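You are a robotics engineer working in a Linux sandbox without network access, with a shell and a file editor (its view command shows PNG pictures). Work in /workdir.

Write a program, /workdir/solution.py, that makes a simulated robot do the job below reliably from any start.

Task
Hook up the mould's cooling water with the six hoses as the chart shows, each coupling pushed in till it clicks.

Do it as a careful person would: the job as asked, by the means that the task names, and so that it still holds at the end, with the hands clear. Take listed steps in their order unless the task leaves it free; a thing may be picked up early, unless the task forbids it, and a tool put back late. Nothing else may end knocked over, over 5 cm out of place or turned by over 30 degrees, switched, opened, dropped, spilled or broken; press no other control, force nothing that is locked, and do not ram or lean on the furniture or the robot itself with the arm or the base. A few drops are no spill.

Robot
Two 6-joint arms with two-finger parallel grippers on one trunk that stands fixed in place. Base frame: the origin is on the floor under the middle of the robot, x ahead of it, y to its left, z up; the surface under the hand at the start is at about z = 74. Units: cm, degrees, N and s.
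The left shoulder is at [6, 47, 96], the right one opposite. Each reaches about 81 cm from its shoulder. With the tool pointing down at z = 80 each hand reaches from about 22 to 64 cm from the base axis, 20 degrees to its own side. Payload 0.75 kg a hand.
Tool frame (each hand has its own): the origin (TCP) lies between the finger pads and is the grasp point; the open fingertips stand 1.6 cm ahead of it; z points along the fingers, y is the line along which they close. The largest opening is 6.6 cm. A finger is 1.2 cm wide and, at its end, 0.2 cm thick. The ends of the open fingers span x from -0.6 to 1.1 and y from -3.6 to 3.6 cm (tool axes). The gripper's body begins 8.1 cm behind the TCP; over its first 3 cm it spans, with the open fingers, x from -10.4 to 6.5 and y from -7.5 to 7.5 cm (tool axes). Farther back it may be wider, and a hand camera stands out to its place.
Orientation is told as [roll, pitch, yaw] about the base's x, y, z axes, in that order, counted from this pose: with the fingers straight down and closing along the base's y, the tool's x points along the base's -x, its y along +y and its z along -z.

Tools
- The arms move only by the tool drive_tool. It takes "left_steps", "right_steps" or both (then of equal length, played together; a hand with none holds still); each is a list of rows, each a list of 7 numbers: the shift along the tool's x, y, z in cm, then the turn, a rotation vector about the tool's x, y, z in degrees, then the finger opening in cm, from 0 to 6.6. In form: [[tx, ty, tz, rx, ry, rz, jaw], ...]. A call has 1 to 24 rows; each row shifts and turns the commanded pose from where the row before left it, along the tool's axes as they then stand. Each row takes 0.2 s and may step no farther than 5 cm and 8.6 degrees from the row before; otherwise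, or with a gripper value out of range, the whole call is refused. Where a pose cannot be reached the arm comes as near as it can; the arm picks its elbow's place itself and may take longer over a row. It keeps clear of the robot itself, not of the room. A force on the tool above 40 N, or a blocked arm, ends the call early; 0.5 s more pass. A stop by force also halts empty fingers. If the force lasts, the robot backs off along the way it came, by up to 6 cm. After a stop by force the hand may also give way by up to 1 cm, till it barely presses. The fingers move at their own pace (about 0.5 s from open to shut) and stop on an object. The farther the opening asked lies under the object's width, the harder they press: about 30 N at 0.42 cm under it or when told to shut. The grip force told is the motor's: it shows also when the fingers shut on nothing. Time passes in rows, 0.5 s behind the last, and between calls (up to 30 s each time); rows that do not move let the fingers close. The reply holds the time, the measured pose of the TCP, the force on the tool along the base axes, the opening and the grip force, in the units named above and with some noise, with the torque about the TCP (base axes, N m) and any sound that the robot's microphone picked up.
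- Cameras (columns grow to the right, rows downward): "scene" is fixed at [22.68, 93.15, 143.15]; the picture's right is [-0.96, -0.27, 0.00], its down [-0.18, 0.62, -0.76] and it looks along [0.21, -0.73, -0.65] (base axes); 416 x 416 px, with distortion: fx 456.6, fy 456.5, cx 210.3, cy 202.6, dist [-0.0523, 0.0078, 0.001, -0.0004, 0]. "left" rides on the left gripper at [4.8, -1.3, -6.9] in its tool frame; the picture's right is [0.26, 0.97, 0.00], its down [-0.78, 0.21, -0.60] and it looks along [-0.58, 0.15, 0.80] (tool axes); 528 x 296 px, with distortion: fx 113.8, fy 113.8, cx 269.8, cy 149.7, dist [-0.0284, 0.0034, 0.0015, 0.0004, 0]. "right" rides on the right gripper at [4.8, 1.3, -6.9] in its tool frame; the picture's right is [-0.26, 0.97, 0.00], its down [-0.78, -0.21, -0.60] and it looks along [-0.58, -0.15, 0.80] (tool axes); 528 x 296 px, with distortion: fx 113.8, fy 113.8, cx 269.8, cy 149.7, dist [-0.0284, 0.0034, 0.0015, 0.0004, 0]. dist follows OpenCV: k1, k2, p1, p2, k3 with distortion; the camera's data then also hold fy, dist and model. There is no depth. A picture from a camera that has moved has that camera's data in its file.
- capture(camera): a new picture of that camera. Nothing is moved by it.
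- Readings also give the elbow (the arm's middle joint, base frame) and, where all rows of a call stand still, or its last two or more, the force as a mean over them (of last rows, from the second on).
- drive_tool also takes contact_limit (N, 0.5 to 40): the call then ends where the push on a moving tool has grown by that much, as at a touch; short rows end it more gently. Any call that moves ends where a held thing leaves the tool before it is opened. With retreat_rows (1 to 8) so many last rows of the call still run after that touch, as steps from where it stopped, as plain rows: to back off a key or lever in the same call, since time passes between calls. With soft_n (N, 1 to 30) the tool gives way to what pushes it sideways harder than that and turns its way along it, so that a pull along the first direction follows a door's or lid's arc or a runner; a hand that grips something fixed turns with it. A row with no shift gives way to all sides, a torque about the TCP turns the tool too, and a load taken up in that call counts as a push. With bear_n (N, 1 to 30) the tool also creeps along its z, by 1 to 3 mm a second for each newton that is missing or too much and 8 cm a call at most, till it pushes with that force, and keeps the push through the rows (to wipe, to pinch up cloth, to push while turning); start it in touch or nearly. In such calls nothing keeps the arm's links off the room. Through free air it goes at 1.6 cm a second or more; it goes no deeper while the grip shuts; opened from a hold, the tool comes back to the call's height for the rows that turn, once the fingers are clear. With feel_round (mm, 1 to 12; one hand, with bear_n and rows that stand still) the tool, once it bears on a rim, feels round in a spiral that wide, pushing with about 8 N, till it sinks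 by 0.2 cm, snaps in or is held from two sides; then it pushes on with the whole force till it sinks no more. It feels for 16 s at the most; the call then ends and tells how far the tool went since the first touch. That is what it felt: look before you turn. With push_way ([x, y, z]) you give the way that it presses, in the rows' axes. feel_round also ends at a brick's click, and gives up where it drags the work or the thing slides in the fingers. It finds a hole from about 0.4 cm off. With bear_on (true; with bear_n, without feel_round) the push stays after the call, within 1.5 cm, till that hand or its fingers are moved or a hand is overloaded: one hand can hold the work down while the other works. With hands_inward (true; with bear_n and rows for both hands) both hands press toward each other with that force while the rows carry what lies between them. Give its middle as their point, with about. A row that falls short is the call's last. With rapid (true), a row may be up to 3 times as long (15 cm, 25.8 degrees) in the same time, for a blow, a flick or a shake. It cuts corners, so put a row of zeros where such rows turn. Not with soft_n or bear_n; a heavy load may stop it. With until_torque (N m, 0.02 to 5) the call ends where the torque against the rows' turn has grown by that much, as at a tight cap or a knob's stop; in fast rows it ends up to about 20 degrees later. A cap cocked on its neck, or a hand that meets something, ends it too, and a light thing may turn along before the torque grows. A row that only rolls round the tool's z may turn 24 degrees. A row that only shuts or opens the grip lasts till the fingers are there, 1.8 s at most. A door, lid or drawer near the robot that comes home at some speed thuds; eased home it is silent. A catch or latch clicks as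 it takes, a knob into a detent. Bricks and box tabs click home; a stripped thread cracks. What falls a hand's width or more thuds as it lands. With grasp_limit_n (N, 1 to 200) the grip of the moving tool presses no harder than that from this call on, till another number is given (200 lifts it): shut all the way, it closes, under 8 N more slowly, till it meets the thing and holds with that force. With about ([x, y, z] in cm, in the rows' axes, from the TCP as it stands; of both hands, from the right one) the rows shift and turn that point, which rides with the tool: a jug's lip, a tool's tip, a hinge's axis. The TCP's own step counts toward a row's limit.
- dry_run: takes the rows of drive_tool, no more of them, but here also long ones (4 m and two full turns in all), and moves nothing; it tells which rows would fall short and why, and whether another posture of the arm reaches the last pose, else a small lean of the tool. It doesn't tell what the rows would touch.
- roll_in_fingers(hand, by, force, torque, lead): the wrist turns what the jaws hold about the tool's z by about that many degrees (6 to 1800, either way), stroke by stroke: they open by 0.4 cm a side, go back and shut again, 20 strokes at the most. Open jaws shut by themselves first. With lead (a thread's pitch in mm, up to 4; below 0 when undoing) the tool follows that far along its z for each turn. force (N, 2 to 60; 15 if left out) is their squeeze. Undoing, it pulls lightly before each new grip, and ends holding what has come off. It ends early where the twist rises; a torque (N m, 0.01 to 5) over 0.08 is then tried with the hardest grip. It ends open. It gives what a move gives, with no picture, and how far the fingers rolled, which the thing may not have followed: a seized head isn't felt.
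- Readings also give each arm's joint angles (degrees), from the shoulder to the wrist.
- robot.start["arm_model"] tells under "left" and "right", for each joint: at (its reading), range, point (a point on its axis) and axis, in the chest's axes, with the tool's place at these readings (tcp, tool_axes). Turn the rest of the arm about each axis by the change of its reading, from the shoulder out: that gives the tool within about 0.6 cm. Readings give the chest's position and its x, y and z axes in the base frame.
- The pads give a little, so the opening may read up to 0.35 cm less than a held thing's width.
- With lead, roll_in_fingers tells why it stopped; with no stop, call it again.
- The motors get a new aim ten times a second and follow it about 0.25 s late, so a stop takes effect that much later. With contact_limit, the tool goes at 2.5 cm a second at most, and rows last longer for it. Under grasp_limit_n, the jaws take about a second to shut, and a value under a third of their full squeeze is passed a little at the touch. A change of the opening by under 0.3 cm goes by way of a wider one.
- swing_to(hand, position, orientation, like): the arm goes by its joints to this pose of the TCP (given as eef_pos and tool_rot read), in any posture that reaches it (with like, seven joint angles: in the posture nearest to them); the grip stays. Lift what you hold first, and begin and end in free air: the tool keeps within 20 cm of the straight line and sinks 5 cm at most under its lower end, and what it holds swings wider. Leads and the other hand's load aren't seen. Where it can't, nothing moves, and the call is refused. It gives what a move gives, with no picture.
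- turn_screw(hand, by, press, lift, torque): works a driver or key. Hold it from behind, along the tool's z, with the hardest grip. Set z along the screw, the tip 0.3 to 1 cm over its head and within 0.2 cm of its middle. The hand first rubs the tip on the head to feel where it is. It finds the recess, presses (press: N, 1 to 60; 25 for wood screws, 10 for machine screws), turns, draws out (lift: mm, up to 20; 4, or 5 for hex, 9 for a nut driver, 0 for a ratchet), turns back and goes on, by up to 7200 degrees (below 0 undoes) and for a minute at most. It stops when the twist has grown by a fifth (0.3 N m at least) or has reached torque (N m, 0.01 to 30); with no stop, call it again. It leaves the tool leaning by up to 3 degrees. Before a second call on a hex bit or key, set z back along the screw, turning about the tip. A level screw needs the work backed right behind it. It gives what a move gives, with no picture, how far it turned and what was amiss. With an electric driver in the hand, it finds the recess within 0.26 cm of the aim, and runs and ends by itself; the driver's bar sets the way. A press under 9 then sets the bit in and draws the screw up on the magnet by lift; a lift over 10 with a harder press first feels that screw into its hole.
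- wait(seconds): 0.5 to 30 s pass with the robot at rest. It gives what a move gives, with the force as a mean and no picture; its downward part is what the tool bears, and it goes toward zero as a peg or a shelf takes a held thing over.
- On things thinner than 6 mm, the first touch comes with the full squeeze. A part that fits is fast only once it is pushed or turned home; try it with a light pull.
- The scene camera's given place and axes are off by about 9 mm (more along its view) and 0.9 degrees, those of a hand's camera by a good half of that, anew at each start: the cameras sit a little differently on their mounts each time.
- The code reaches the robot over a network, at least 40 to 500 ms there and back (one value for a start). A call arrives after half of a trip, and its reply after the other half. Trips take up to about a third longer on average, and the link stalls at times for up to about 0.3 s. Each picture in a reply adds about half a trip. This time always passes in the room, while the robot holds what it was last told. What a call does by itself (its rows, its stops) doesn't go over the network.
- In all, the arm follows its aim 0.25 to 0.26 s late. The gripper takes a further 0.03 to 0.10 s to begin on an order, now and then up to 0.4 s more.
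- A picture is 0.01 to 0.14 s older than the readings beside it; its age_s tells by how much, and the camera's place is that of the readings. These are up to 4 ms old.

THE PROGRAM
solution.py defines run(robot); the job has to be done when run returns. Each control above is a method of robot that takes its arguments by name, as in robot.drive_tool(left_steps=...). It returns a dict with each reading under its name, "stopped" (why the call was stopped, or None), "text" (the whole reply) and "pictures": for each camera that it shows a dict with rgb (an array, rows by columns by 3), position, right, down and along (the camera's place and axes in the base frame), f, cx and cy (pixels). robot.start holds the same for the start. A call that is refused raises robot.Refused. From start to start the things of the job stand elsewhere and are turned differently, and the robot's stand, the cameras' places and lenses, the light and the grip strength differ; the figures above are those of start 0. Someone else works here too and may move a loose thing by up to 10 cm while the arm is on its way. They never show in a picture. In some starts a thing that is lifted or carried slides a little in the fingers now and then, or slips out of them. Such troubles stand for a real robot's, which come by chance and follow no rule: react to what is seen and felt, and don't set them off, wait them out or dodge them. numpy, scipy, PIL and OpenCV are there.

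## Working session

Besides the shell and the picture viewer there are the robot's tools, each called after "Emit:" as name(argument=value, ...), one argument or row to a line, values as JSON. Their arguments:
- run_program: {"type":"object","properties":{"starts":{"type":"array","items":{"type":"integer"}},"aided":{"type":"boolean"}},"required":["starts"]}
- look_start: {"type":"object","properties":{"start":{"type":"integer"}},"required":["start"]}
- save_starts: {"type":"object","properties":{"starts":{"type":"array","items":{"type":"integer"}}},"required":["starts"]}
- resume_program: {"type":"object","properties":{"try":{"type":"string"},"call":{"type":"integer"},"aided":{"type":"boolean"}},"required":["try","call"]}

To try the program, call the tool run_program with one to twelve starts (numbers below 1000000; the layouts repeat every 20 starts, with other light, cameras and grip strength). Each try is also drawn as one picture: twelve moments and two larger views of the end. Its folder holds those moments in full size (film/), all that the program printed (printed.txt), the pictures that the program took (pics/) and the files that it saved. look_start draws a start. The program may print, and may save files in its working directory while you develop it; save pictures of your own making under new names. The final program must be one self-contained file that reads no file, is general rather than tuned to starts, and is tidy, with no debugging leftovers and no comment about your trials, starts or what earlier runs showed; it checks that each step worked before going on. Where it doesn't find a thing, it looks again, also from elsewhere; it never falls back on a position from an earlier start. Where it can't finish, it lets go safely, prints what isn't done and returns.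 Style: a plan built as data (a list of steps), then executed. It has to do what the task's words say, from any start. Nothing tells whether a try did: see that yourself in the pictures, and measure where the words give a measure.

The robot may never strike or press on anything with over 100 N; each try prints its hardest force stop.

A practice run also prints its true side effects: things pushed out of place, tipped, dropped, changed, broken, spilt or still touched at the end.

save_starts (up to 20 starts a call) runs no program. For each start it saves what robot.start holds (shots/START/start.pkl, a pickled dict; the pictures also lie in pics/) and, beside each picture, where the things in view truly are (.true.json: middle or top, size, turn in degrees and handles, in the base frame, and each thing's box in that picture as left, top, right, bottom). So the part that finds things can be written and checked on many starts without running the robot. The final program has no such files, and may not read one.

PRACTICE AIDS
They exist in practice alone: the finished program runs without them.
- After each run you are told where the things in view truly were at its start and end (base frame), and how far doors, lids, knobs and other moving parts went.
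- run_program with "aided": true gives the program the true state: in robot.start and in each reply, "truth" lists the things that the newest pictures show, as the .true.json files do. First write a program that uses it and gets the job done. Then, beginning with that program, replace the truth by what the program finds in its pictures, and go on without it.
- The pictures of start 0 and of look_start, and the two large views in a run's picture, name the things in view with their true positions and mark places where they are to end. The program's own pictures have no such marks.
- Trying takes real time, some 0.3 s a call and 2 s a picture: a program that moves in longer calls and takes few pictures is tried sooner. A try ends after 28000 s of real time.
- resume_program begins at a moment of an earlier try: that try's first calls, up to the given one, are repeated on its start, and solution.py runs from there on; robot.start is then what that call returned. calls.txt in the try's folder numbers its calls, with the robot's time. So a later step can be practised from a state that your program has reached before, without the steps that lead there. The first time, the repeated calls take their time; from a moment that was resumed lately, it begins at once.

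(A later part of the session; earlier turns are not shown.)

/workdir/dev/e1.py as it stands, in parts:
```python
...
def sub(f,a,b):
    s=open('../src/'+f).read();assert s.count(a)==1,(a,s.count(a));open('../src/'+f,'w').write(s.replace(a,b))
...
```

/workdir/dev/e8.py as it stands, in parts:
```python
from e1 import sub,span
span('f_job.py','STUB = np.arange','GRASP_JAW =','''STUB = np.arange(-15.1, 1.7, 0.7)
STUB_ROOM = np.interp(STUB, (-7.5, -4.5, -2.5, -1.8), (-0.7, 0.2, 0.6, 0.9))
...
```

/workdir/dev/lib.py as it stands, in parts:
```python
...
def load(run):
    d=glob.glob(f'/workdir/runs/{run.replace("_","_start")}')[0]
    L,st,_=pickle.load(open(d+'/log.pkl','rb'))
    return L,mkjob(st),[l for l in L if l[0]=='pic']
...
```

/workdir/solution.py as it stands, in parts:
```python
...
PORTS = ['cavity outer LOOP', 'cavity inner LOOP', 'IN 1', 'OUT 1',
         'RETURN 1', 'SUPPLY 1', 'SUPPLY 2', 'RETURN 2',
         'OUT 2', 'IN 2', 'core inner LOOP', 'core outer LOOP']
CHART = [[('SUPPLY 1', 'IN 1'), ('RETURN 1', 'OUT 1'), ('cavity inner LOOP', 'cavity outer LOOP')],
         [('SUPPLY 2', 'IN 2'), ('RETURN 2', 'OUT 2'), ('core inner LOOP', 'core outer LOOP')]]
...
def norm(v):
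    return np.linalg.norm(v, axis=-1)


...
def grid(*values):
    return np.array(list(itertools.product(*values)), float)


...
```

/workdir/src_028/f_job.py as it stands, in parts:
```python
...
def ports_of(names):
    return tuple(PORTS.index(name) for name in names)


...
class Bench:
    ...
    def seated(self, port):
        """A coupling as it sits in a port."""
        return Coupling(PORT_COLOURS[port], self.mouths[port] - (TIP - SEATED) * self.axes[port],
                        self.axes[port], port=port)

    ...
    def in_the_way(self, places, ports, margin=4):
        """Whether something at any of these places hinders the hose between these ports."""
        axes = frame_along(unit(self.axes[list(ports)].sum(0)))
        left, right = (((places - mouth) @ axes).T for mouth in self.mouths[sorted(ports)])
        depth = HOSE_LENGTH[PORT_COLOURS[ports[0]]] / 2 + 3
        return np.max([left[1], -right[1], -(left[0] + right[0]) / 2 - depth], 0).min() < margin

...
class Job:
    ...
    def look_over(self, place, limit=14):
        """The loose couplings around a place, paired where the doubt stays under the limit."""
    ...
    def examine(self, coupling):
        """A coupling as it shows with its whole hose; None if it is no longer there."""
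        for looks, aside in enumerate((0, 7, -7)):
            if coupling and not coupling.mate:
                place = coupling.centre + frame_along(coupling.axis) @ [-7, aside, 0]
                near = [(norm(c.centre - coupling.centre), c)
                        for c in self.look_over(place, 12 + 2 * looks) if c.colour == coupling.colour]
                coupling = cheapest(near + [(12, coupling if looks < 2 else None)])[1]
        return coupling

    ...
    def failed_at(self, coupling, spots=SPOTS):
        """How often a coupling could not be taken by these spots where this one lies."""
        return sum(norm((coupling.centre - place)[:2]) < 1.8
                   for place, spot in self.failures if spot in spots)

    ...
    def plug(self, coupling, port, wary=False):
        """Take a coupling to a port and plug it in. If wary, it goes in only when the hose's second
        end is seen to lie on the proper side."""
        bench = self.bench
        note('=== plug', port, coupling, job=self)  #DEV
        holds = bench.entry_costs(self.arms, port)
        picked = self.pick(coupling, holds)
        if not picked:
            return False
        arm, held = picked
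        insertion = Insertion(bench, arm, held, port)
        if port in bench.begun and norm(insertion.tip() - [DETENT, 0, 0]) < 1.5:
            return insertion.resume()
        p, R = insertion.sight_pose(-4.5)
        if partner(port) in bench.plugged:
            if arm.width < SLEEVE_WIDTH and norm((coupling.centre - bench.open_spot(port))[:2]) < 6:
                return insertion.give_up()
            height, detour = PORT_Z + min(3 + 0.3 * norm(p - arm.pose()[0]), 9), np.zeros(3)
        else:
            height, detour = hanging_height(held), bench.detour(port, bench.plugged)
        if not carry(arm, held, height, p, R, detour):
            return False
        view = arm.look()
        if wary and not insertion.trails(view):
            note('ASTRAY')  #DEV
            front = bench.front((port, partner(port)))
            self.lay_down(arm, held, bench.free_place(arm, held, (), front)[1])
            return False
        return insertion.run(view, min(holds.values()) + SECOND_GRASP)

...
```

```bash
cd /workdir/dev && for r in 140 142 153 156 157 159 141 143 145 146 150 152; do python3 sum.py 028_$r | grep -E '##|FAIL|X[c]|EMPTY|EXCE|ASTRAY|NO-|PULL' | cut -c1-220; done
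```

```text
## 028_140
## 028_142
262 c139 p34 L1 >5 r k2.0 p15 r12 t ASTRAY FAIL
299 c156 p38 L1 >5 r k0.6 p25 r6 down[-0.1, 0.04, 0.52] t ASTRAY FAIL
378 c204 p47 L1 >2 r k11.5 p15 s-7.00 NO-near(p49) FAIL
391 c211 p50 L1 >2 r k11.3 p15 s-5.50 down[0.51, 0.17, 1.3] w0.01 FAIL
408 c222 p53 L1 >2 r k13.3 p15 s-7.00 NO-near(p55) down[0.18, 0.13, 0.58] w0.77 FAIL
428 c234 p56 L1 >2 r k15.4 p35 r12 k16.4 p35 r-20 down[0.06, 0.41, 0.63] h34 E8.29 FAIL
## 028_153
## 028_156
192 c91 p24 L1 >2 r k1.4 p35 r6 h32?0.37 FAIL
## 028_157
627 c306 p73 L2 >7 r k9.2 p15 r36 k9.9 p20 r36 s-1.20 down[0.3, -0.03, 0.5] w0.02 FAIL
## 028_159
636 c301 p78 L2 >3 l k0.9 p25 t5 h25 h26 SWEEP [-1.41  7.88  4.5 ] P25@1.5 Xc328<stopped in row 1 (left hand): forc> P26@3.2 Xc329<stopped in row 1 (left hand): held> RG1.09 P25@1.8!
## 028_141
## 028_143
## 028_145
## 028_146
182 c102 p26 L2 >7 r k2.1 p25 r6 down[0.26, 0.15, 0.69] Xc111<stopped in row 24 (right hand): he> FAIL
## 028_150
## 028_152
```

```bash
cd /workdir && cat src/c_ports.py src/d_coupling.py
```

```text
# ---------------------------------------------------------------- ports

RING_LOOK = {'red': (1.1, 0.23, 0.2), 'blue': (0.17, 0.45, 1.03), 'black': (0.17, 0.17, 0.17)}
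OPPONENT = np.float32([[0.33, 0.33, 0.33], [0.9, -0.9, 0], [0.45, 0.45, -0.9]])


def port_template(colour, radius):
    half = int(radius * 1.3 + 1)
    distance = np.hypot(*np.mgrid[-half:half + 1, -half:half + 1])
    image = np.ones(distance.shape + (3,))
    looks = [(0.13, 0.13, 0.13), (1.15, 0.9, 0.42), RING_LOOK[colour]]
    for ring, look in zip(PORT_RADII[::-1], looks[::-1]):
        cover = ndtr((ring / PORT_RADII[2] * radius - distance) / 1.1)[..., None]
        image += cover * (look - image)
    return image.astype(np.float32) @ OPPONENT.T


def port_outline(colour, eye):
    angle = np.linspace(0, 2 * np.pi, 24, endpoint=False)
    outward = np.tile(np.c_[0 * angle, np.cos(angle), np.sin(angle)], (3, 1))
    points = outward * np.repeat(PORT_RADII, len(angle))[:, None]
    hole, brass, ring = (np.array(TINT[name]) for name in ('black', 'brass', colour))
    tints = np.repeat([hole - brass, brass - ring, ring], len(angle), axis=0)
    return points, unit(np.cross(np.cross([1, 0, 0], outward), points - eye)), tints


def fit_port(views, colour, place, axis, spread=(1.5, 1, 1, 0.1, 1, 2), reaches=(2, 1.5, 1, 1)):
    place, _, found = fit_outline(views, lambda eye: port_outline(colour, eye), place,
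                                  frame_along(axis), spread, reaches)
    return place, found


def find_rings(view):
    """The open ports in a view, from left to right: their colours and rough places."""
    scale, hits = 130, []
    across, down = np.meshgrid(np.arange(-240, 241) / scale, np.arange(0, 190) / scale)
    for ahead in heading(np.array([-0.28, 0, 0.28])):
        rays = ahead + across[..., None] * np.cross(ahead, UP) - down[..., None] * UP
        image = view.sample(view.rgb, view.p + rays) @ OPPONENT.T
        for radius, colour in itertools.product(4.2 * 1.17 ** np.arange(9), RING_LOOK):
            template = port_template(colour, radius)
            size = len(template)
            match = cv2.matchTemplate(image, template, cv2.TM_CCOEFF_NORMED)
            peaks = (match > 0.7) & (match == cv2.dilate(match, np.ones((5, 5))))
            hits += [(match[y, x], colour, ahead,
                      rays[y + size // 2, x + size // 2] * scale * PORT_RADII[2] / radius)
                     for y, x in zip(*np.nonzero(peaks))
                     if image[y:y + size, x:x + size, 2].std() > 0.03]
    rings = []
    for _, colour, ahead, way in sorted(hits, key=lambda hit: -hit[0]):
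        if all(norm(np.cross(place - view.p, unit(way))) > 1 for _, place in rings):
            place, found = fit_port([view], colour, view.p + way, ahead, (2, 2, 2, 0.1, 5, 15),
                                    (1, 1, 1, 1))
            if found > 0.6:
                rings.append((colour, place))
    return sorted(rings, key=lambda ring: -unit((ring[1] - view.p)[:2])[1])


def match_block(view, rings, block):
    """The four rings that make up a block and its pose (x, y, yaw), or None."""
    colours, offsets = BLOCKS[block]
    best, least = None, 25
    for chosen in itertools.combinations(rings, 4):
        if any((seen == 'red') != (due == 'red') for (seen, _), due in zip(chosen, colours)):
            continue
        rows, sides = [], []
        for (_, place), offset in zip(chosen, offsets):
            along = np.outer(unit(place - view.p), unit(place - view.p))
            weight = ((np.eye(3) - along) / 0.004 + along / 0.05) / norm(place - view.p)
            rows.append(np.c_[weight, weight * offset])
            sides.append(weight @ place)
        line, misfit = np.linalg.lstsq(np.vstack(rows), np.hstack(sides), rcond=None)[:2]
        cost = misfit[0] + ((norm(line[3:]) - 1) / 0.05) ** 2 + (line[5] / 0.1) ** 2
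        if cost < least:
            best, least = (chosen, (line[0], line[1], np.arctan2(line[3], -line[4]))), cost
    return best


def port_poses(blocks):
    """The mouths of the twelve ports and their axes, which point into the blocks."""
    axes = np.repeat(heading(blocks[:, 2]), 4, axis=0)
    first = np.repeat(np.c_[blocks[:, :2], [PORT_Z] * 3], 4, axis=0)
    offsets = np.hstack([offsets for _, offsets in BLOCKS])
    return first + offsets[:, None] * np.cross(axes, UP), axes


def pair_rings(view, blocks, within, rings):
    """The pixel of each port that one of the rings (colour, pixel) clearly is."""
    mouths, axes = port_poses(blocks)
    pairs = {}
    for colour, pixel in rings:
        ray = view.ray(pixel)
        off = norm(np.cross(mouths - view.p, ray))
        port = int(off.argmin())
        if (off[port] < within and ray @ axes[port] > 0.5
                and (colour == 'red') == (PORT_COLOURS[port] == 'red')):
            pairs[port] = pixel
    return pairs if len(pairs) > 2 else {}


def adjust_survey(arms, sights):
    """Fit the blocks' poses and the errors of the arms to the sights: (hand, view, rings).

    The result is the poses and, for each arm, how far its joints are from their readings; or
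    None while a block has not been seen whole.
    """
    guesses, pairs = [[], [], []], []
    for _, view, rings in sights:
        pairs.append({})
        for block in range(3):
            match = match_block(view, rings, block)
            if match:
                guesses[block].append(match[1])
                pairs[-1].update({4 * block + i: view.pixel(ring[1])
                                  for i, ring in enumerate(match[0])})
    if not all(guesses):
        return None
    spread = np.r_[np.tile(np.radians([0.7, 0.7, 0.7, 2, 2, 2]), 2),
                   np.tile([0.2, 0.2, 0.2, 0.006, 0.006, 0.006], 2),
                   np.tile([0.1, 0.1, 0.1, 0.003, 0.003, 0.003], len(sights))]

    def placed(x, index):
        """A view with the errors of its arm's joints, of its camera, and its own."""
        hand, view = sights[index][0], copy.copy(sights[index][1])
        errors = x[9:].reshape(-1, 6)
        p, R = arms[hand].pose(view.joints + errors[hand])
        error = errors[2 + hand] + errors[4 + index]
        view.place(p + R @ (error[:3] - arms[hand].mount_error), R @ turn(error[3:]))
        return view

    def misfit(x):
        mouths = port_poses(x[:9].reshape(3, 3))[0]
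        off = np.vstack([placed(x, index).pixel(mouths[list(pair)]) - list(pair.values())
                         for index, pair in enumerate(pairs) if pair])
        return np.r_[x[9:] / spread, off.ravel() / 0.25]

    x = np.r_[np.ravel([np.median(guess, axis=0) for guess in guesses]), 0 * spread]
    for within in (1.2, 0.4, None):
        x = least_squares(misfit, x, x_scale='jac', loss='soft_l1', f_scale=4, max_nfev=20).x
        if within:
            pairs = [pair_rings(placed(x, index), x[:9].reshape(3, 3), within,
                                [(colour, view.pixel(place)) for colour, place in rings])
                     for index, (_, view, rings) in enumerate(sights)]
            if len(set().union(*pairs)) < len(PORTS):
                return None
    note('survey', [sorted(pair) for pair in pairs], misfit(x).std())  #DEV
    return x[:9].reshape(3, 3), x[9:21].reshape(2, 6)


# ---------------------------------------------------------------- couplings and hoses

@dataclass(eq=False)
class Coupling:
    """mate is the coupling at the other end of its hose. If that hose lies in a flat U, side tells
    where the mate lies: 1 to the left, -1 to the right. port is the one it sits in."""
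    colour: str
    centre: np.ndarray
    axis: np.ndarray
    found: float = 1.0
    mate: object = None
    side: int = 0
    port: object = None

    def ends(self):
        return [self, self.mate] if self.mate else [self]

    def at(self, along):
        """Points on its axis."""
        return self.centre + np.multiply.outer(along, self.axis)

    def seen_from(self, p, R):
        """The same coupling in the axes of a tool with this pose."""
        return Coupling(self.colour, (self.centre - p) @ R, self.axis @ R, self.found)


# Spots on and beside a coupling (along it, aside, toward the eye) and how much each counts.
BRASS_SPOTS = np.array([(1.2, 0, 0.9, 0.1), (1.2, 0.5, 0.7, 0.08), (1.2, -0.5, 0.7, 0.08),
                        (2.5, 0, 0.35, 0.1), (2.7, 1.1, 0, -0.05), (2.7, -1.1, 0, -0.05),
                        (4.2, 0, 0, -0.05), (0.1, 0, 0.85, -0.1)])
COLOUR_SPOTS = np.array(
    [(s, y, z, 0.055) for s in (-1.4, -0.5, 0.3) for y, z in ((-0.5, 0.7), (0, 0.85), (0.5, 0.7))]
    + [(-3.6, 0, 0.45, 0.08), (-4.3, 0, 0.45, 0.065), (-2.3, 0, 0.58, -0.13),
       (-2.6, 0, 0.58, -0.13)]
    + [(s, y * sign, 0, -0.035) for s, y in ((-0.3, 1.3), (-1.3, 1.3), (-3, 1), (-4, 0.95))
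       for sign in (-1, 1)])


def likeness(view, colour, centres, axes):
    """How much the picture looks like a coupling at each of these poses, up to 1."""
    side = unit(np.cross(view.p - centres, axes))
    frames = np.stack([axes, side, np.cross(axes, side)], 1)
    score = 0
    for name, spots in (('brass', BRASS_SPOTS), (colour, COLOUR_SPOTS)):
        image = view.share[name] * view.free
        score = score + view.sample(image, centres[:, None] + spots[:, :3] @ frames) @ spots[:, 3]
    return score


def part_hit(eye, points):
    """The part of a coupling that the ray from the eye through each point meets first, or -1."""
    start, end, radius = np.array([part[:3] for part in PARTS]).T
    start[0] -= 3
    ray = points - eye + 1e-9
    a, b = (ray[:, 1:] ** 2).sum(1)[:, None], (ray[:, 1:] @ eye[1:])[:, None]
    root = np.sqrt(np.maximum(b * b - a * (eye[1:] @ eye[1:] - radius ** 2), 0))
    ends = np.stack([(start - eye[0]) / ray[:, :1], (end - eye[0]) / ray[:, :1]])
    enter = np.maximum((-b - root) / a, ends.min(0))
    hit = enter < np.minimum((-b + root) / a, ends.max(0))
    return np.where(hit.any(1), np.where(hit, enter, np.inf).argmin(1), -1)


def coupling_outline(colour, eye):
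    """The borders of a coupling's coloured and brass parts as they show from the eye."""
    toward = np.arctan2(eye[2], eye[1])
    rows = []
    for start, end, radius, _ in PARTS:
        rim = np.arccos(min(radius / norm(eye[1:]), 1))
        rows += [(s, radius, toward + a, 1) for s in np.arange(start + 0.15, end - 0.1, 0.25)
                 for a in (-rim, rim)]
        rows += [(s, radius, toward + a, 0) for s in (start, end)
                 for a in np.linspace(0, 2 * np.pi, int(radius * 40), endpoint=False)]
    s, radius, angle, straight = np.array(rows).T
    points = np.c_[s, radius * np.cos(angle), radius * np.sin(angle)]
    tangents = np.c_[straight, (straight - 1) * np.sin(angle), (1 - straight) * np.cos(angle)]
    normals = unit(np.cross(tangents, points - eye))
    tints = np.array([TINT.get(colour if part[3] == 'colour' else part[3], (0, 0, 0))
                      for part in PARTS] + [(0, 0, 0)])
    change = [tints[part_hit(eye, points - gap * normals)]
              - tints[part_hit(eye, points + gap * normals)] for gap in (0.004, 0.15)]
    keep = change[0].any(1) & (change[0] == change[1]).all(1)
    return points[keep], normals[keep], change[0][keep]


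def fit_coupling(views, coupling, spread=(1, 1, 1, 0.1, 15, 15), R=None):
    R = frame_along(coupling.axis) if R is None else R
    p, R, found = fit_outline(views, lambda eye: coupling_outline(coupling.colour, eye),
                              coupling.centre, R, spread)
    return Coupling(coupling.colour, p, R[:, 0], found)


def fit_loose(view, coupling):
    """Fit a loose coupling to a view; it cannot lie lower than on the bench."""
    new = fit_coupling([view], coupling)
    if new.centre[2] < LYING_Z - 0.6:
        new.centre, ahead = view.on_level(new.at([0, 1]) - view.p, LYING_Z - 0.1)
        new.axis = unit(ahead - new.centre)
    return new


def find_couplings(view, colours, around, within):
    """The couplings of these colours near a place, found from their brass collars."""
    rows, columns = np.nonzero(view.share['brass'] * view.free > 0.3)
    seeds = view.on_level(view.ray(np.c_[columns, rows]), LYING_Z + 0.8)
    seeds = np.unique(np.round(seeds[norm(seeds[:, :2] - around[:2]) < within] / 0.4), axis=0) * 0.4
    if not len(seeds):
        return []
    rays = unit(seeds[::len(seeds) // 450 + 1] - view.p)

    def poses(rays, height, yaw, rise):
        axes = heading(yaw, rise)
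        facing = unit(np.cross(axes, np.cross(axes, rays)))
        return view.on_level(rays, LYING_Z + 0.8 + height) - 1.2 * axes - 0.9 * facing, axes

    coarse = grid(range(len(rays)), (0, 4.5), np.radians(np.arange(0, 360, 12)))
    seed = coarse[:, 0].astype(int)
    centres, axes = poses(rays[seed], coarse[:, 1], coarse[:, 2], 0)
    fine = grid((0, 1.5, 3.3, 5.5, 8), np.radians(np.arange(-18, 19, 6)),
                np.radians((-35, -15, 0, 15, 35, 55)))
    guesses = []
    for colour in colours:
        score = likeness(view, colour, centres, axes)
        while score.max() > 0.38:
            best = score.argmax()
            ray = rays[seed[best]]
            score[norm(rays[seed] - ray) * norm(centres[best] - view.p) < 1.2] = 0
            tries = poses(ray, fine[:, 0], coarse[best, 2] + fine[:, 1], fine[:, 2])
            fit = likeness(view, colour, *tries) - 0.008 * fine[:, 0] - 0.08 * abs(fine[:, 2])
            guesses.append((fit.max(), colour, tries[0][fit.argmax()], tries[1][fit.argmax()]))
    couplings = []
    for score, colour, centre, axis in sorted(guesses, key=lambda guess: -guess[0]):
        new = fit_loose(view, Coupling(colour, centre, axis))
        score = max(score, likeness(view, colour, new.centre[None], new.axis[None])[0])
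        new.like = score  #DEV
        if new.found + score > 0.95 and not any(in_line(view, new, old) for old in couplings):
            couplings.append(new)
    return couplings


def in_line(view, one, other, within=1.1):
    """Whether the collars of two couplings show at the same place in the view."""
    first, second = (c.centre + 1.2 * c.axis - view.p for c in (one, other))
    return norm(np.cross(first, unit(second))) < within


def follow_hose(view, start, ends):
    """Follow the hose from a coupling. For each of the ends: how badly the picture agrees with
    a hose that leads there, and by how much that hose turns to the left on its way."""
    def tail(coupling):
        near, far = view.on_level(coupling.centre - np.outer([3.6, 4.6], coupling.axis) - view.p,
                                  LYING_Z)
        return near, np.arctan2(*(far - near)[1::-1])

    image = np.where(view.free > 0, np.minimum(1.3 * view.share[start.colour], 1), 0.7)
    image = image.astype(np.float32)
    stride, length = 0.8, HOSE_LENGTH[start.colour] - 1.2
    bends = np.array([-0.45, -0.3, -0.2, -0.11, -0.04, 0, 0.04, 0.11, 0.2, 0.3, 0.45])
    place, first_yaw = tail(start)
    places, yaws, costs = place[None], np.array([first_yaw]), np.zeros(1)
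    goals = [tail(end) for end in ends]
    best = [(np.inf, 0.0)] * len(ends)
    for gone in np.arange(stride, 1.3 * length, stride):
        yaws = (yaws[:, None] + bends).ravel()
        places = np.repeat(places, len(bends), axis=0) + stride * heading(yaws)
        costs = (costs[:, None] + 4 * bends ** 2).ravel() + 1 - view.sample(image, places)
        for i, (goal, yaw) in enumerate(goals):
            total = (costs + 3 * norm(places - goal) ** 2 + 8 * (1 + np.cos(yaws - yaw))
                     + ((gone / length - 1) / 0.12) ** 2)
            best[i] = min(best[i], (total.min(), yaws[total.argmin()] - first_yaw))
        order = costs.argsort()
        cells = np.round(np.c_[places[:, :2] / 0.25, yaws / 0.08]) @ [1e6, 1e3, 1]
        keep = order[np.sort(np.unique(cells[order], return_index=True)[1])[:700]]
        places, yaws, costs = places[keep], yaws[keep], costs[keep]
    return best


def pair_up(doubt, ends, limit):
    """The pairing of the ends with the least doubt in all: that doubt, and each end's mate."""
    if not ends:
        return 0, {}
    total, mates = pair_up(doubt, ends[1:], limit)
    best = total + limit / 2, mates
    for other in ends[1:]:
        if doubt[ends[0], other] < limit:
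            total, mates = pair_up(doubt, tuple(end for end in ends[1:] if end != other), limit)
            if total + doubt[ends[0], other] < best[0]:
                best = total + doubt[ends[0], other], {**mates, ends[0]: other, other: ends[0]}
    return best


def find_mates(view, ends, limit):
    """Tell couplings of one colour which of them share a hose, and how that lies."""
    links = np.array([follow_hose(view, end, ends) for end in ends])
    doubt = np.minimum(links[..., 0], links[..., 0].T)
    note('doubt', ends, doubt, links[..., 1])  #DEV
    for one, other in pair_up(doubt, tuple(range(len(ends))), limit)[1].items():
        end, mate = ends[one], ends[other]
        curl = cheapest([links[other, one], links[one, other] * [1, -1]])[1]
        _, left, up = (mate.centre - end.centre) @ frame_along(unit(end.axis + mate.axis))
        flat = 2.2 < abs(curl) < 3.6 and left * np.sign(curl) > max(4.8, 2 * abs(up))
        end.mate, end.side = mate, int(np.sign(curl)) if flat else 0


def find_held(view, tool_p, tool_R, colour):
    """The coupling between the fingers, in the tool's axes."""
    tries = grid(np.arange(-3.3, 1.7, 0.15), np.arange(0.3, 1.9, 0.15),
                 np.radians(np.arange(-40, 55, 5)))
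    axes = np.c_[-np.cos(tries[:, 2]), 0 * tries[:, 2], np.sin(tries[:, 2])]
    centres = np.outer(tries[:, 1], UP) + [0.3, 0, 0] - tries[:, :1] * axes
    centres, axes = tool_p + centres @ tool_R.T, axes @ tool_R.T
    view = copy.copy(view)
    view.free = np.ones_like(view.free)
    score = likeness(view, colour, centres, axes)
    fits = []
    for _ in range(4):
        best = score.argmax()
        R = np.c_[axes[best], tool_R[:, 1], np.cross(axes[best], tool_R[:, 1])]
        fits.append(fit_coupling([view], Coupling(colour, centres[best], axes[best]),
                                 (0.6, 0.1, 0.6, 0.1, 15, 2), R))
        score[(abs(tries - tries[best]) < (0.35, 0.35, 0.2)).all(1)] = -1
    return max(fits, key=lambda fit: fit.found).seen_from(tool_p, tool_R)


def spot_costs(view, coupling):
    """What speaks against each spot for the fingers: hoses that lie beside it or cross over it."""
    def covered(colours, *spread):
        points = grid(SPOTS, (-1, 1), *spread)
        local = np.c_[points[:, 0] + points[:, 2], points[:, 1] * points[:, 3], points[:, 4]]
        things = np.max([view.share[colour] for colour in colours], axis=0) * view.free
        seen = view.sample(things, coupling.centre + local @ frame_along(coupling.axis).T)
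        return (seen > 0.88).reshape(len(SPOTS), 2, -1).mean(2)

    beside = covered(HOSE_LENGTH, (-0.5, 0, 0.5), (1.35, 1.7), (0.3, 0.8))
    over = covered({'blue', 'red'} - {coupling.colour}, np.arange(-2, 5) * 0.4, (0.2, 0.8), [0.8])
    return dict(zip(SPOTS, 16 * beside.min(1) + 3 * beside.sum(1) + 6 * over.sum(1)))
```

```bash
cd /workdir && cat src/e_arm.py; cp solution.py /tmp/sol_dev.py; python3 build.py final; awk 'length>100 {print FNR": "$0}' solution.py; cp /tmp/sol_dev.py solution.py
```

```text
# ---------------------------------------------------------------- arms

JOINTS = [0, 1, 3, 4, 5, 6]
OPEN = 6.6
# How far each joint gives, in radians for a N cm.
GIVE = np.radians(1 / np.array([3.5, 4.0, 6.5, 1.2, 3.0, 0.4])) / 100
LEAST_MOVE = np.radians([0.04, 0.05, 0.06, 0.12, 0.12, 0.4])
USUAL_LAGS = np.radians([(-0.15, 0.2), (-1.4, 0.7), (-0.4, 0.5), (-0.2, 0.2), (-0.3, 0.25),
                         (-0.15, 0.2)])


class Arm:
    """One arm. Its joints stop short of their aim, by friction and weight; this lag is learnt
    for each joint and direction and added to the aim."""

    def __init__(self, robot, side):
        self.robot, self.side = robot, side
        model = robot.start['arm_model'][side]
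        chest = np.array(robot.start['chest position'])
        self.home_q = np.radians(model['at'])[JOINTS]
        self.limits = np.radians(model['range'])[JOINTS]
        self.pivots = np.array(model['point'])[JOINTS] + chest
        self.axes = unit(np.array(model['axis'])[JOINTS])
        self.home_p = np.array(model['tcp']) + chest
        self.home_R = Rotation.from_matrix(np.array(model['tool_axes']).T).as_matrix()
        self.shoulder = self.pivots[1]
        self.sign = np.sign(self.shoulder[1])
        self.lags = USUAL_LAGS.copy()
        self.lag_doubt = np.tile([[0.2, 0.1], [0.1, 0.2]], (6, 1, 1))
        self.offset, self.mount_error = np.zeros(6), np.zeros(3)
        self.jaw, self.clicked, self.popped = OPEN, False, False
        self._read(robot.start)
        self.aim = self.q

    def _read(self, reply):
        self.read_p = np.array(reply[self.side + '_eef_pos'])
        self.read_R = euler('xyz', reply[self.side + '_tool_rot']) @ FINGERS_DOWN
        self.q = self._solve(self.read_p, self.read_R,
                             np.radians(reply[self.side + '_joint angles'])[JOINTS])
        self.force = np.array(reply[self.side + '_wrist_force'])
        self.width = reply[self.side + '_grip_width']
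        self._listen(reply)

    def _listen(self, reply):
        self.clicked |= any(word in str(reply.get('heard')) for word in ('snap', 'click'))
        self.popped |= 'pop' in str(reply.get('heard'))

    def _forward(self, q):
        """The tool's pose at these joint angles, and its Jacobian."""
        R, t, axes, pivots = np.eye(3), np.zeros(3), [], []
        for axis, pivot, angle in zip(self.axes, self.pivots, q - self.home_q):
            axes.append(R @ axis)
            pivots.append(R @ pivot + t)
            R = R @ turn(axis * angle)
            t = pivots[-1] - R @ pivot
        p = R @ self.home_p + t
        return p, R @ self.home_R, np.c_[np.cross(axes, p - np.array(pivots)), axes].T

    def _solve(self, p, R, q):
        weight = np.array([1, 1, 1, 20, 20, 20])
        for _ in range(40):
            now_p, now_R, jacobian = self._forward(q)
            error = np.r_[p - now_p, turn_of(R @ now_R.T)] * weight
            if norm(error) < 1e-3:
                break
            jacobian = jacobian * weight[:, None]
            step = np.linalg.solve(jacobian.T @ jacobian + 0.05 * np.eye(6), jacobian.T @ error)
            q = q + step * min(1, 0.3 / (abs(step[:5]).max() + 1e-9))
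            q = np.r_[np.clip(q[:5], *self.limits[:5].T), (q[5] + np.pi) % (2 * np.pi) - np.pi]
        return q

    def joints_for(self, p, R, near=None):
        """What the joints read when the tool truly has this pose."""
        return self._solve(p, R, (self.q if near is None else near) + self.offset) - self.offset

    def pose(self, q=None):
        """Where the tool truly is, now or at these readings of the joints."""
        return self._forward((self.q if q is None else q) + self.offset)[:2]

    def stretch(self, p, R):
        """The distance from the shoulder to the wrist at this pose; the arm is 60 cm long."""
        return norm(p - 20 * R[:, 2] - self.shoulder)

    def within_reach(self, p, R, most=57):
        """The place, drawn toward the arm's own side as far as its length demands."""
        while self.stretch(p, R) > most:
            p = p + 0.5 * unit((self.shoulder - p) * [0.5, 1, 0])
        return p

    def strain(self, p, R):
        """A cost for the joints being near the ends of their ranges at this pose, and for the
        wrist being straight, where it flips over."""
        q = self.joints_for(p, R, self.home_q)
        room = np.degrees(np.minimum(q - self.limits[:, 0], self.limits[:, 1] - q))
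        return (0.4 * np.maximum([10, 14, 32, 10, 10, 14] - room, 0).sum()
                + 0.3 * max(9 - np.degrees(q[4]) * np.cos(q[3]), 0))

    def peep(self, R):
        """The step aside that lets the camera see between the fingers what was right ahead."""
        return -0.8 * (1.3 * self.sign + self.mount_error[1]) * R[:, 1]

    def drive(self, aims, rest=0):
        """Lead the motors' aim through these joint angles. False if the call was stopped."""
        rows = []
        p, R, _ = self._forward(self.aim)
        for aim in aims:
            next_p, next_R, _ = self._forward(aim)
            shift, spin = next_p - p, turn_of(R.T @ next_R)
            count = int(max(norm(shift) / 4.9, np.degrees(norm(spin)) / 8.5)) + 1
            for _ in range(count):
                rows.append(np.r_[shift @ R / count, np.degrees(spin) / count, self.jaw].tolist())
                R = R @ turn(spin / count)
            p, self.aim = next_p, aim
        rows += [[0, 0, 0, 0, 0, 0, self.jaw]] * rest
        for first in range(0, len(rows), 24):
            reply = self.robot.drive_tool(**{self.side + '_steps': rows[first:first + 24]})
            before = self.q  #DEV
            self._read(reply)
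            log_move(self, before, aims, reply)  #DEV
            if reply['stopped'] or 'commanded pose is now' in reply['text']:
                self.aim, self.lag_doubt = self.q, self.lag_doubt + 0.2
                return False
        return True

    def _line(self, q, p, R, stride):
        """The joint angles on a straight way to a pose, the hand turning as its wrist allows."""
        start_p, start_R = self.pose(q)
        end = self.joints_for(p, R, q)
        middle_R = self.pose((q + end) / 2)[1] if abs(end - q)[5] > 2 else start_R
        first, second = turn_of(start_R.T @ middle_R), turn_of(middle_R.T @ R)
        angle = norm(first) + norm(second)
        count = int(max(norm(p - start_p) / stride, np.degrees(angle) / 7)) + 1
        for share in np.arange(1, count + 1) / count:
            past = share * angle - norm(first)
            q = self.joints_for(start_p + share * (p - start_p),
                                middle_R @ turn(past * unit(first if past < 0 else second)), q)
            yield q

    def move(self, *poses, touch=False):
        """Go through these poses in straight lines and ease into the last one; slowly, and without
        learning from it, where the hand may touch something."""
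        path = [self.q]
        for p, R in poses:
            path += self._line(path[-1], p, R, 0.6 if touch else 3.6)
        aims, way, lag = [], np.zeros(6), self.aim - self.q
        for before, q in zip(path, path[1:]):
            way = np.where(abs(q - before) > LEAST_MOVE, np.sign(q - before), way)
            lag = np.where(way == 0, lag, np.where(way > 0, self.lags[:, 1], self.lags[:, 0]))
            if not aims and norm(lag - self.aim + self.q) > 0.02:
                aims.append(before + 0.8 * lag + 0.2 * (self.aim - self.q))
            aims.append(q + lag)
        stride = norm(self.pose(path[-1])[0] - self.pose(path[-2])[0])
        to_go = np.array([0.6, 0.3, 0.1, 0]) / max(stride, 1) ** 0.6
        aims[-1:] = aims[-1] - np.outer(to_go, path[-1] - path[-2])
        done = self.drive(aims)
        LOG.append(('way', way, lag, done and not touch))  #DEV
        if done and not touch:
            self._learn(way, min(norm(path[-1] - path[0]), 0.5))
        return done

    def check_aim(self):
        """In free air the aim lies near the joints; if it does not, the robot has reset it."""
        if abs(self.aim - self.q - USUAL_LAGS.mean(1)).max() > np.radians(2.6):
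            note('RESYNC', np.degrees(self.aim - self.q))  #DEV
            self.lags, self.aim = USUAL_LAGS.copy(), self.q + USUAL_LAGS.mean(1)

    def _learn(self, way, travel):
        """Update the lags (a Kalman filter); a joint's two lags drift together with its load."""
        self.lag_doubt += (0.6 * travel) ** 2 * (1 + 0.2 * np.eye(2)) + 0.003
        for joint in np.flatnonzero(way):
            side, doubt = int(way[joint] > 0), self.lag_doubt[joint]
            gain = doubt[side] / (doubt[side, side] + 0.015)
            miss = self.aim[joint] - self.q[joint] - self.lags[joint, side]
            self.lags[joint] += gain * np.clip(miss, -0.015, 0.015)
            doubt -= np.outer(gain, doubt[side])

    def press(self, p, R, force):
        """Aim as far beyond the pose as it takes the soft joints to push there with this force."""
        q = self.joints_for(p, R)
        way = np.clip((q - self.q) / (3 * LEAST_MOVE), -1, 1)
        lag = self.lags.mean(1) + way * (self.lags[:, 1] - self.lags[:, 0]) / 2
        return self.drive([q + lag + GIVE * (force @ self._forward(q)[2][:3])])

    def grip(self, jaw):
        """Stop pressing on anything, then move the fingers."""
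        self.jaw = jaw
        return self.drive([self.q + self.lags.mean(1)], rest=2)

    def look(self):
        reply = self.robot.capture(camera=self.side)
        self._listen(reply)
        picture = reply['pictures'][self.side]
        log_picture(self, picture)  #DEV
        return self.correct(View(picture, self.read_p, self.read_R, self.q, self.width))

    def correct(self, view):
        """Give a view its true place and mark what the fingers hide."""
        p, R = self.pose(view.joints)
        view.place(p - R @ self.mount_error, R)
        view.free[:] = 1
        for sign in (-1, 1):
            view.hide(p + finger_corners(view.width, sign) @ R.T)
        return view


1785 lines
864:     return next(sum(ports_of(hose)) - port for half in CHART for hose in half if PORTS[port] in hose)
1498:                         for c in self.look_over(place, 12 + 2 * looks) if c.colour == coupling.colour]
1511:             best = max(known, default=None, key=lambda c: side * c.centre[1] + 40 * min(c.found, 0.6)
1728:                 due, shifts = bench.seated(int(off.argmin())), grid([0], *[np.arange(-2, 3) * 0.3] * 2)
```

```bash
cd /workdir; ls shots | head -50; ls runs/028_start140 runs/028_start140/film
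```

```text
0
1
10
11
12
13
14
15
16
17
18
19
2
3
4
5
6
7
8
9
runs/028_start140:
calls.txt
film
film.png
log.pkl
notes.txt
pics
printed.txt
solution.py

runs/028_start140/film:
00_0s.png
01_29s.png
02_85s.png
03_113s.png
04_140s.png
05_177s.png
06_234s.png
07_293s.png
08_363s.png
09_448s.png
10_585s.png
11_688s.png
```

View /workdir/runs/028_start142/film.png

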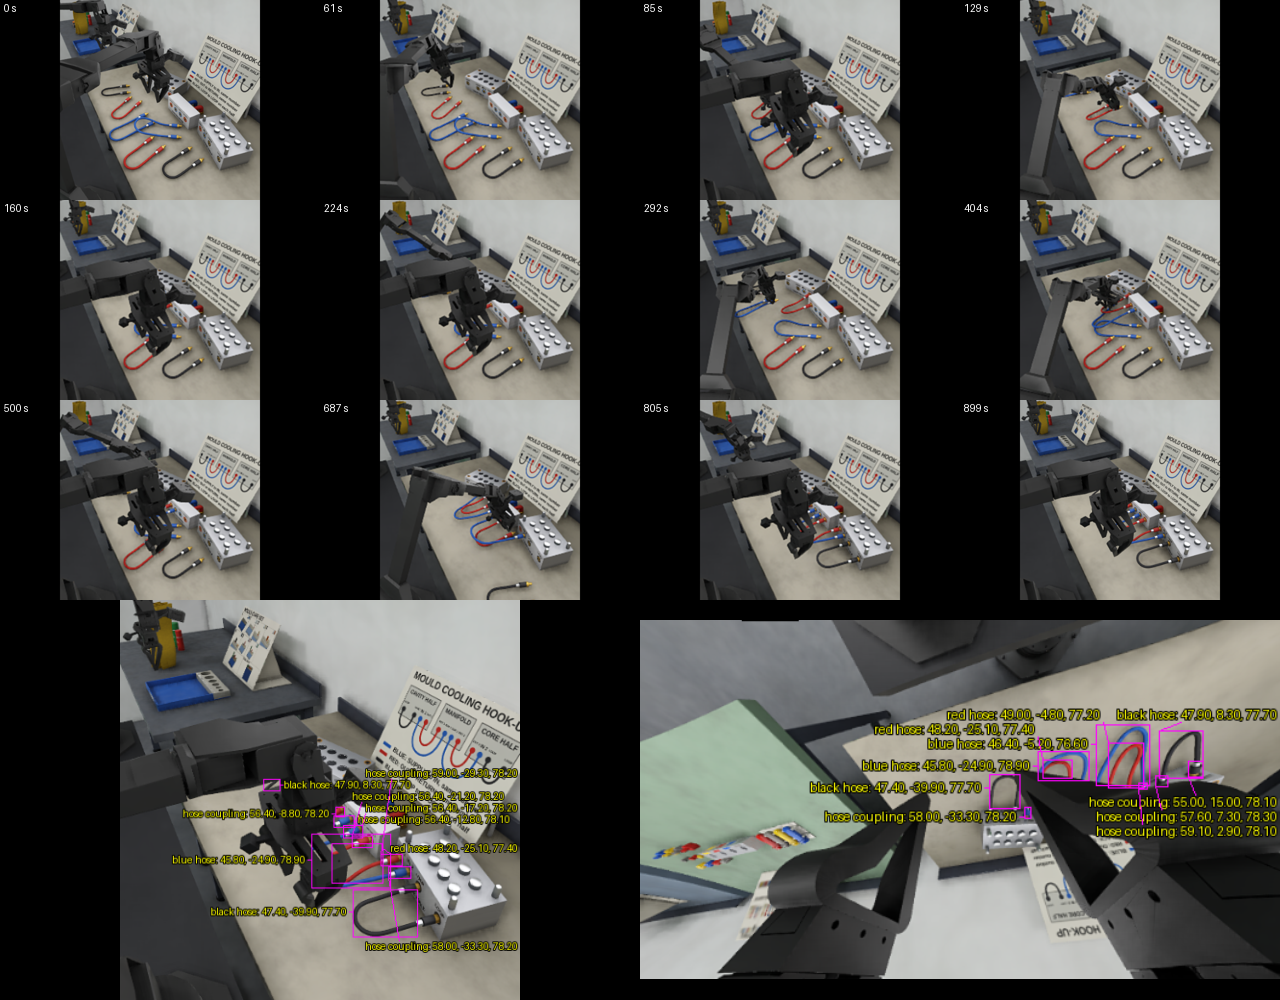

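```bash
cd /workdir && ls shots/0 shots/0/pics && python3 -c "
import json
for t in json.load(open('shots/0/pics/000_scene.true.json')): print(t)
" | cut -c1-200 | head -8
```

```text
shots/0:
pics
start.pkl

shots/0/pics:
000_left.json
000_left.png
000_left.true.json
000_right.json
000_right.png
000_right.true.json
000_scene.json
000_scene.png
000_scene.true.json
time_s
things
```

```bash
cd /workdir && python3 - <<'E'
import json,cv2,numpy as np,pickle
tiles=[]
for s in range(20):
    T=json.load(open(f'shots/{s}/pics/000_scene.true.json'))['things']
    if s==0: print([t['name'] for t in T])
    im=cv2.imread(f'shots/{s}/pics/000_scene.png')
    tiles.append(cv2.resize(im[40:290,216:416],None,fx=1.5,fy=1.5,interpolation=cv2.INTER_CUBIC))
cv2.imwrite('v/all.png',np.vstack([np.hstack(tiles[i:i+5]) for i in range(0,20,5)]))
E
```

```text
['black hose', 'hose coupling', 'hose coupling', 'red hose', 'hose coupling', 'hose coupling', 'blue hose', 'hose coupling', 'hose coupling', 'blue hose', 'hose coupling', 'hose coupling', 'red hose', 'hose coupling', 'hose coupling', 'black hose']
```

View /workdir/v/all.png

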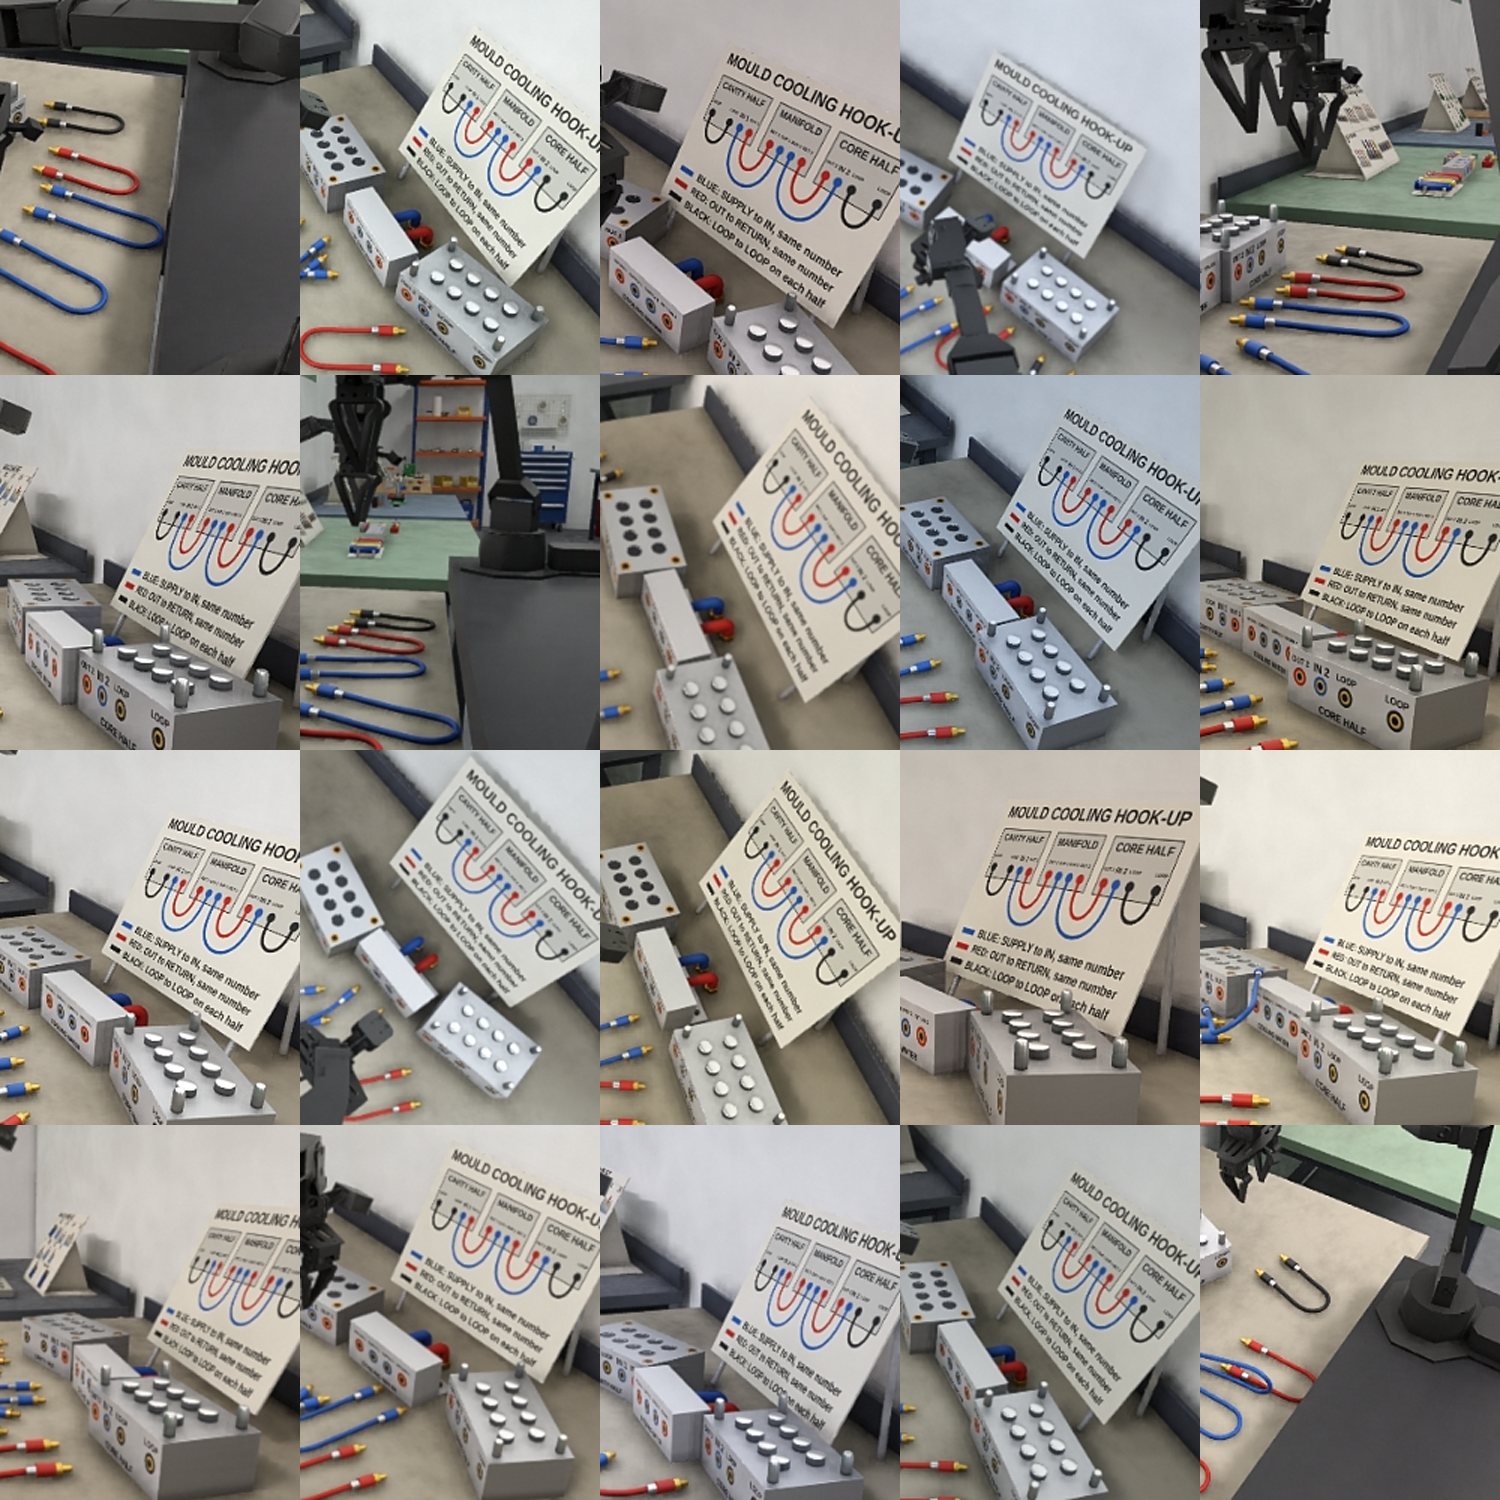

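```bash
cd /workdir/dev && cat e1.py && cat > e9.py <<'E'
from e1 import *
sub('f_job.py','''    return next(sum(ports_of(hose)) - port for half in CHART for hose in half if PORTS[port] in hose)
''','''    hose = next(hose for half in CHART for hose in half if PORTS[port] in hose)
    return sum(ports_of(hose)) - port
''')
sub('f_job.py','''                near = [(norm(c.centre - coupling.centre), c)
                        for c in self.look_over(place, 12 + 2 * looks) if c.colour == coupling.colour]
''','''                near = [(norm(c.centre - coupling.centre), c)
                        for c in self.look_over(place, 12 + 2 * looks)
                        if c.colour == coupling.colour]
''')
sub('f_job.py','''            best = max(known, default=None, key=lambda c: side * c.centre[1] + 40 * min(c.found, 0.6)
                       + 40 * bench.in_the_way(c.centre, ports) - 8 * self.failed_at(c))
''','''            best = max(known, default=None,
                       key=lambda c: side * c.centre[1] + 40 * min(c.found, 0.6)
                       + 40 * bench.in_the_way(c.centre, ports) - 8 * self.failed_at(c))
''')
sub('f_job.py','''                due, shifts = bench.seated(int(off.argmin())), grid([0], *[np.arange(-2, 3) * 0.3] * 2)
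''','''                due = bench.seated(int(off.argmin()))
''')
sub('f_job.py','''        bench = self.bench
        for first in (8, 4, 0):
''','''        bench, shifts = self.bench, 0.3 * grid([0], range(-2, 3), range(-2, 3))
        for first in (8, 4, 0):
''')
E
python3 e9.py; cd .. && python3 build.py final && awk 'length>100 {print FNR": "$0}' solution.py; grep -n -E 'note\(|LOG|DEV|STEPS|truth|open\(|pickle|\.like\b' solution.py; grep -n '#' solution.py | grep -v -- '----' | cut -c1-130; tail -25 solution.py
```

```text
from ed import *
import re
def sub(f,a,b):
    s=open('../src/'+f).read();assert s.count(a)==1,(a,s.count(a));open('../src/'+f,'w').write(s.replace(a,b))
def span(f,a,z,b):
    s=open('../src/'+f).read();assert s.count(a)==1,(a,s.count(a));i=s.index(a);j=s.index(z,i) if z else len(s);open('../src/'+f,'w').write(s[:i]+b+s[j:])
1788 lines
18:# The ports from left to right, and the blue, red and black hose of each half, as on the chart.
25:# Cavity half, manifold and core half: ring colours and the ports' distances from the first one.
36:# A coupling along its axis, counted from its middle: from, to, radius, what it is made of.
44:# Fingers that stay farther apart than this hold the sleeve.
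46:# Where along a coupling the fingers may take it, and at what cost. Only a grip on the sleeve
47:# serves for plugging; by a thinner part it can be laid down in a better place.
52:# Where a hose's second end comes to lie once the first is plugged: ahead of that port, and toward
53:# its own. If the other hose of that half is there already, it has to lie outside a red one and
54:# inside a blue one. So the first end comes down by a detour and sweeps aside before it goes in;
55:# of this, friction keeps the second end shifted by a little.
105:# Weights of red, green and blue that tell a colour from grey.
109:# Sections of a finger in the tool's axes: z, its span in x, and in y counted from its pad.
112:# The finger's edges that a hand camera sees: two points on each and the way outward.
431:# Spots on and beside a coupling (along it, aside, toward the eye) and how much each counts.
644:# How far each joint gives, in radians for a N cm.
842:# The gripper's body and cameras, as points in the tool's axes.
846:# A plugged coupling and its hose: places along it, and the room to be left round each of them.
847:# Farther back the hose gives way.
853:# The cost of having to lay a coupling down and take it anew, and that of what cannot be done.
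1181:# Poses of the left hand (x, y, z, pitch) from which the hoses and the ports show; mirrored for
1182:# the right one. Each further list is used only if the ports have not all been found.
1238:    # Forces with which it is pushed, each with a wiggle to the left and up.
1282:        # Its size, the block's face and its height each tell how far along its ray the port is.
1531:            # Where the pairing is doubtful, only a coupling that lies where it is due will do.

    hoses = min((first + second for halves in itertools.permutations(CHART)
                 for first, second in itertools.product(*map(orders, halves))), key=cost)
    loops = sorted((ports_of(half[2]) for half in CHART), reverse=hoses[-1] > hoses[0])
    return [(action, *ports) for ports in [*hoses, *loops]
            for action in ('make_room', 'plug_first_end', 'plug_second_end')] + [('inspect',)]


def run(robot):
    job = Job(robot)
    plan = make_plan(job.bench, job.arms) if job.survey() else []
    plugged = job.bench.plugged if plan else set()
    for action, *ports in plan * 2:
        try:
            getattr(job, action)(*ports)
            if any(arm.popped for arm in job.arms):
                job.inspect()
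        except (robot.Refused, ArithmeticError, ValueError) as error:
            print('Step', action, [PORTS[port] for port in ports], 'broke off:', error)
            job.clear_hands()
        if action == 'inspect' and len(plugged) == len(PORTS):
            break
    job.clear_hands()
    missing = [name for port, name in enumerate(PORTS) if port not in plugged]
    print('Not connected: ' + ', '.join(missing) if missing else 'All six hoses are connected.')
```

```bash
cd /workdir && rm -rf src_028 && cp -r src src_028 && cp solution.py final_029.py.txt
```

```text
(no output)
```

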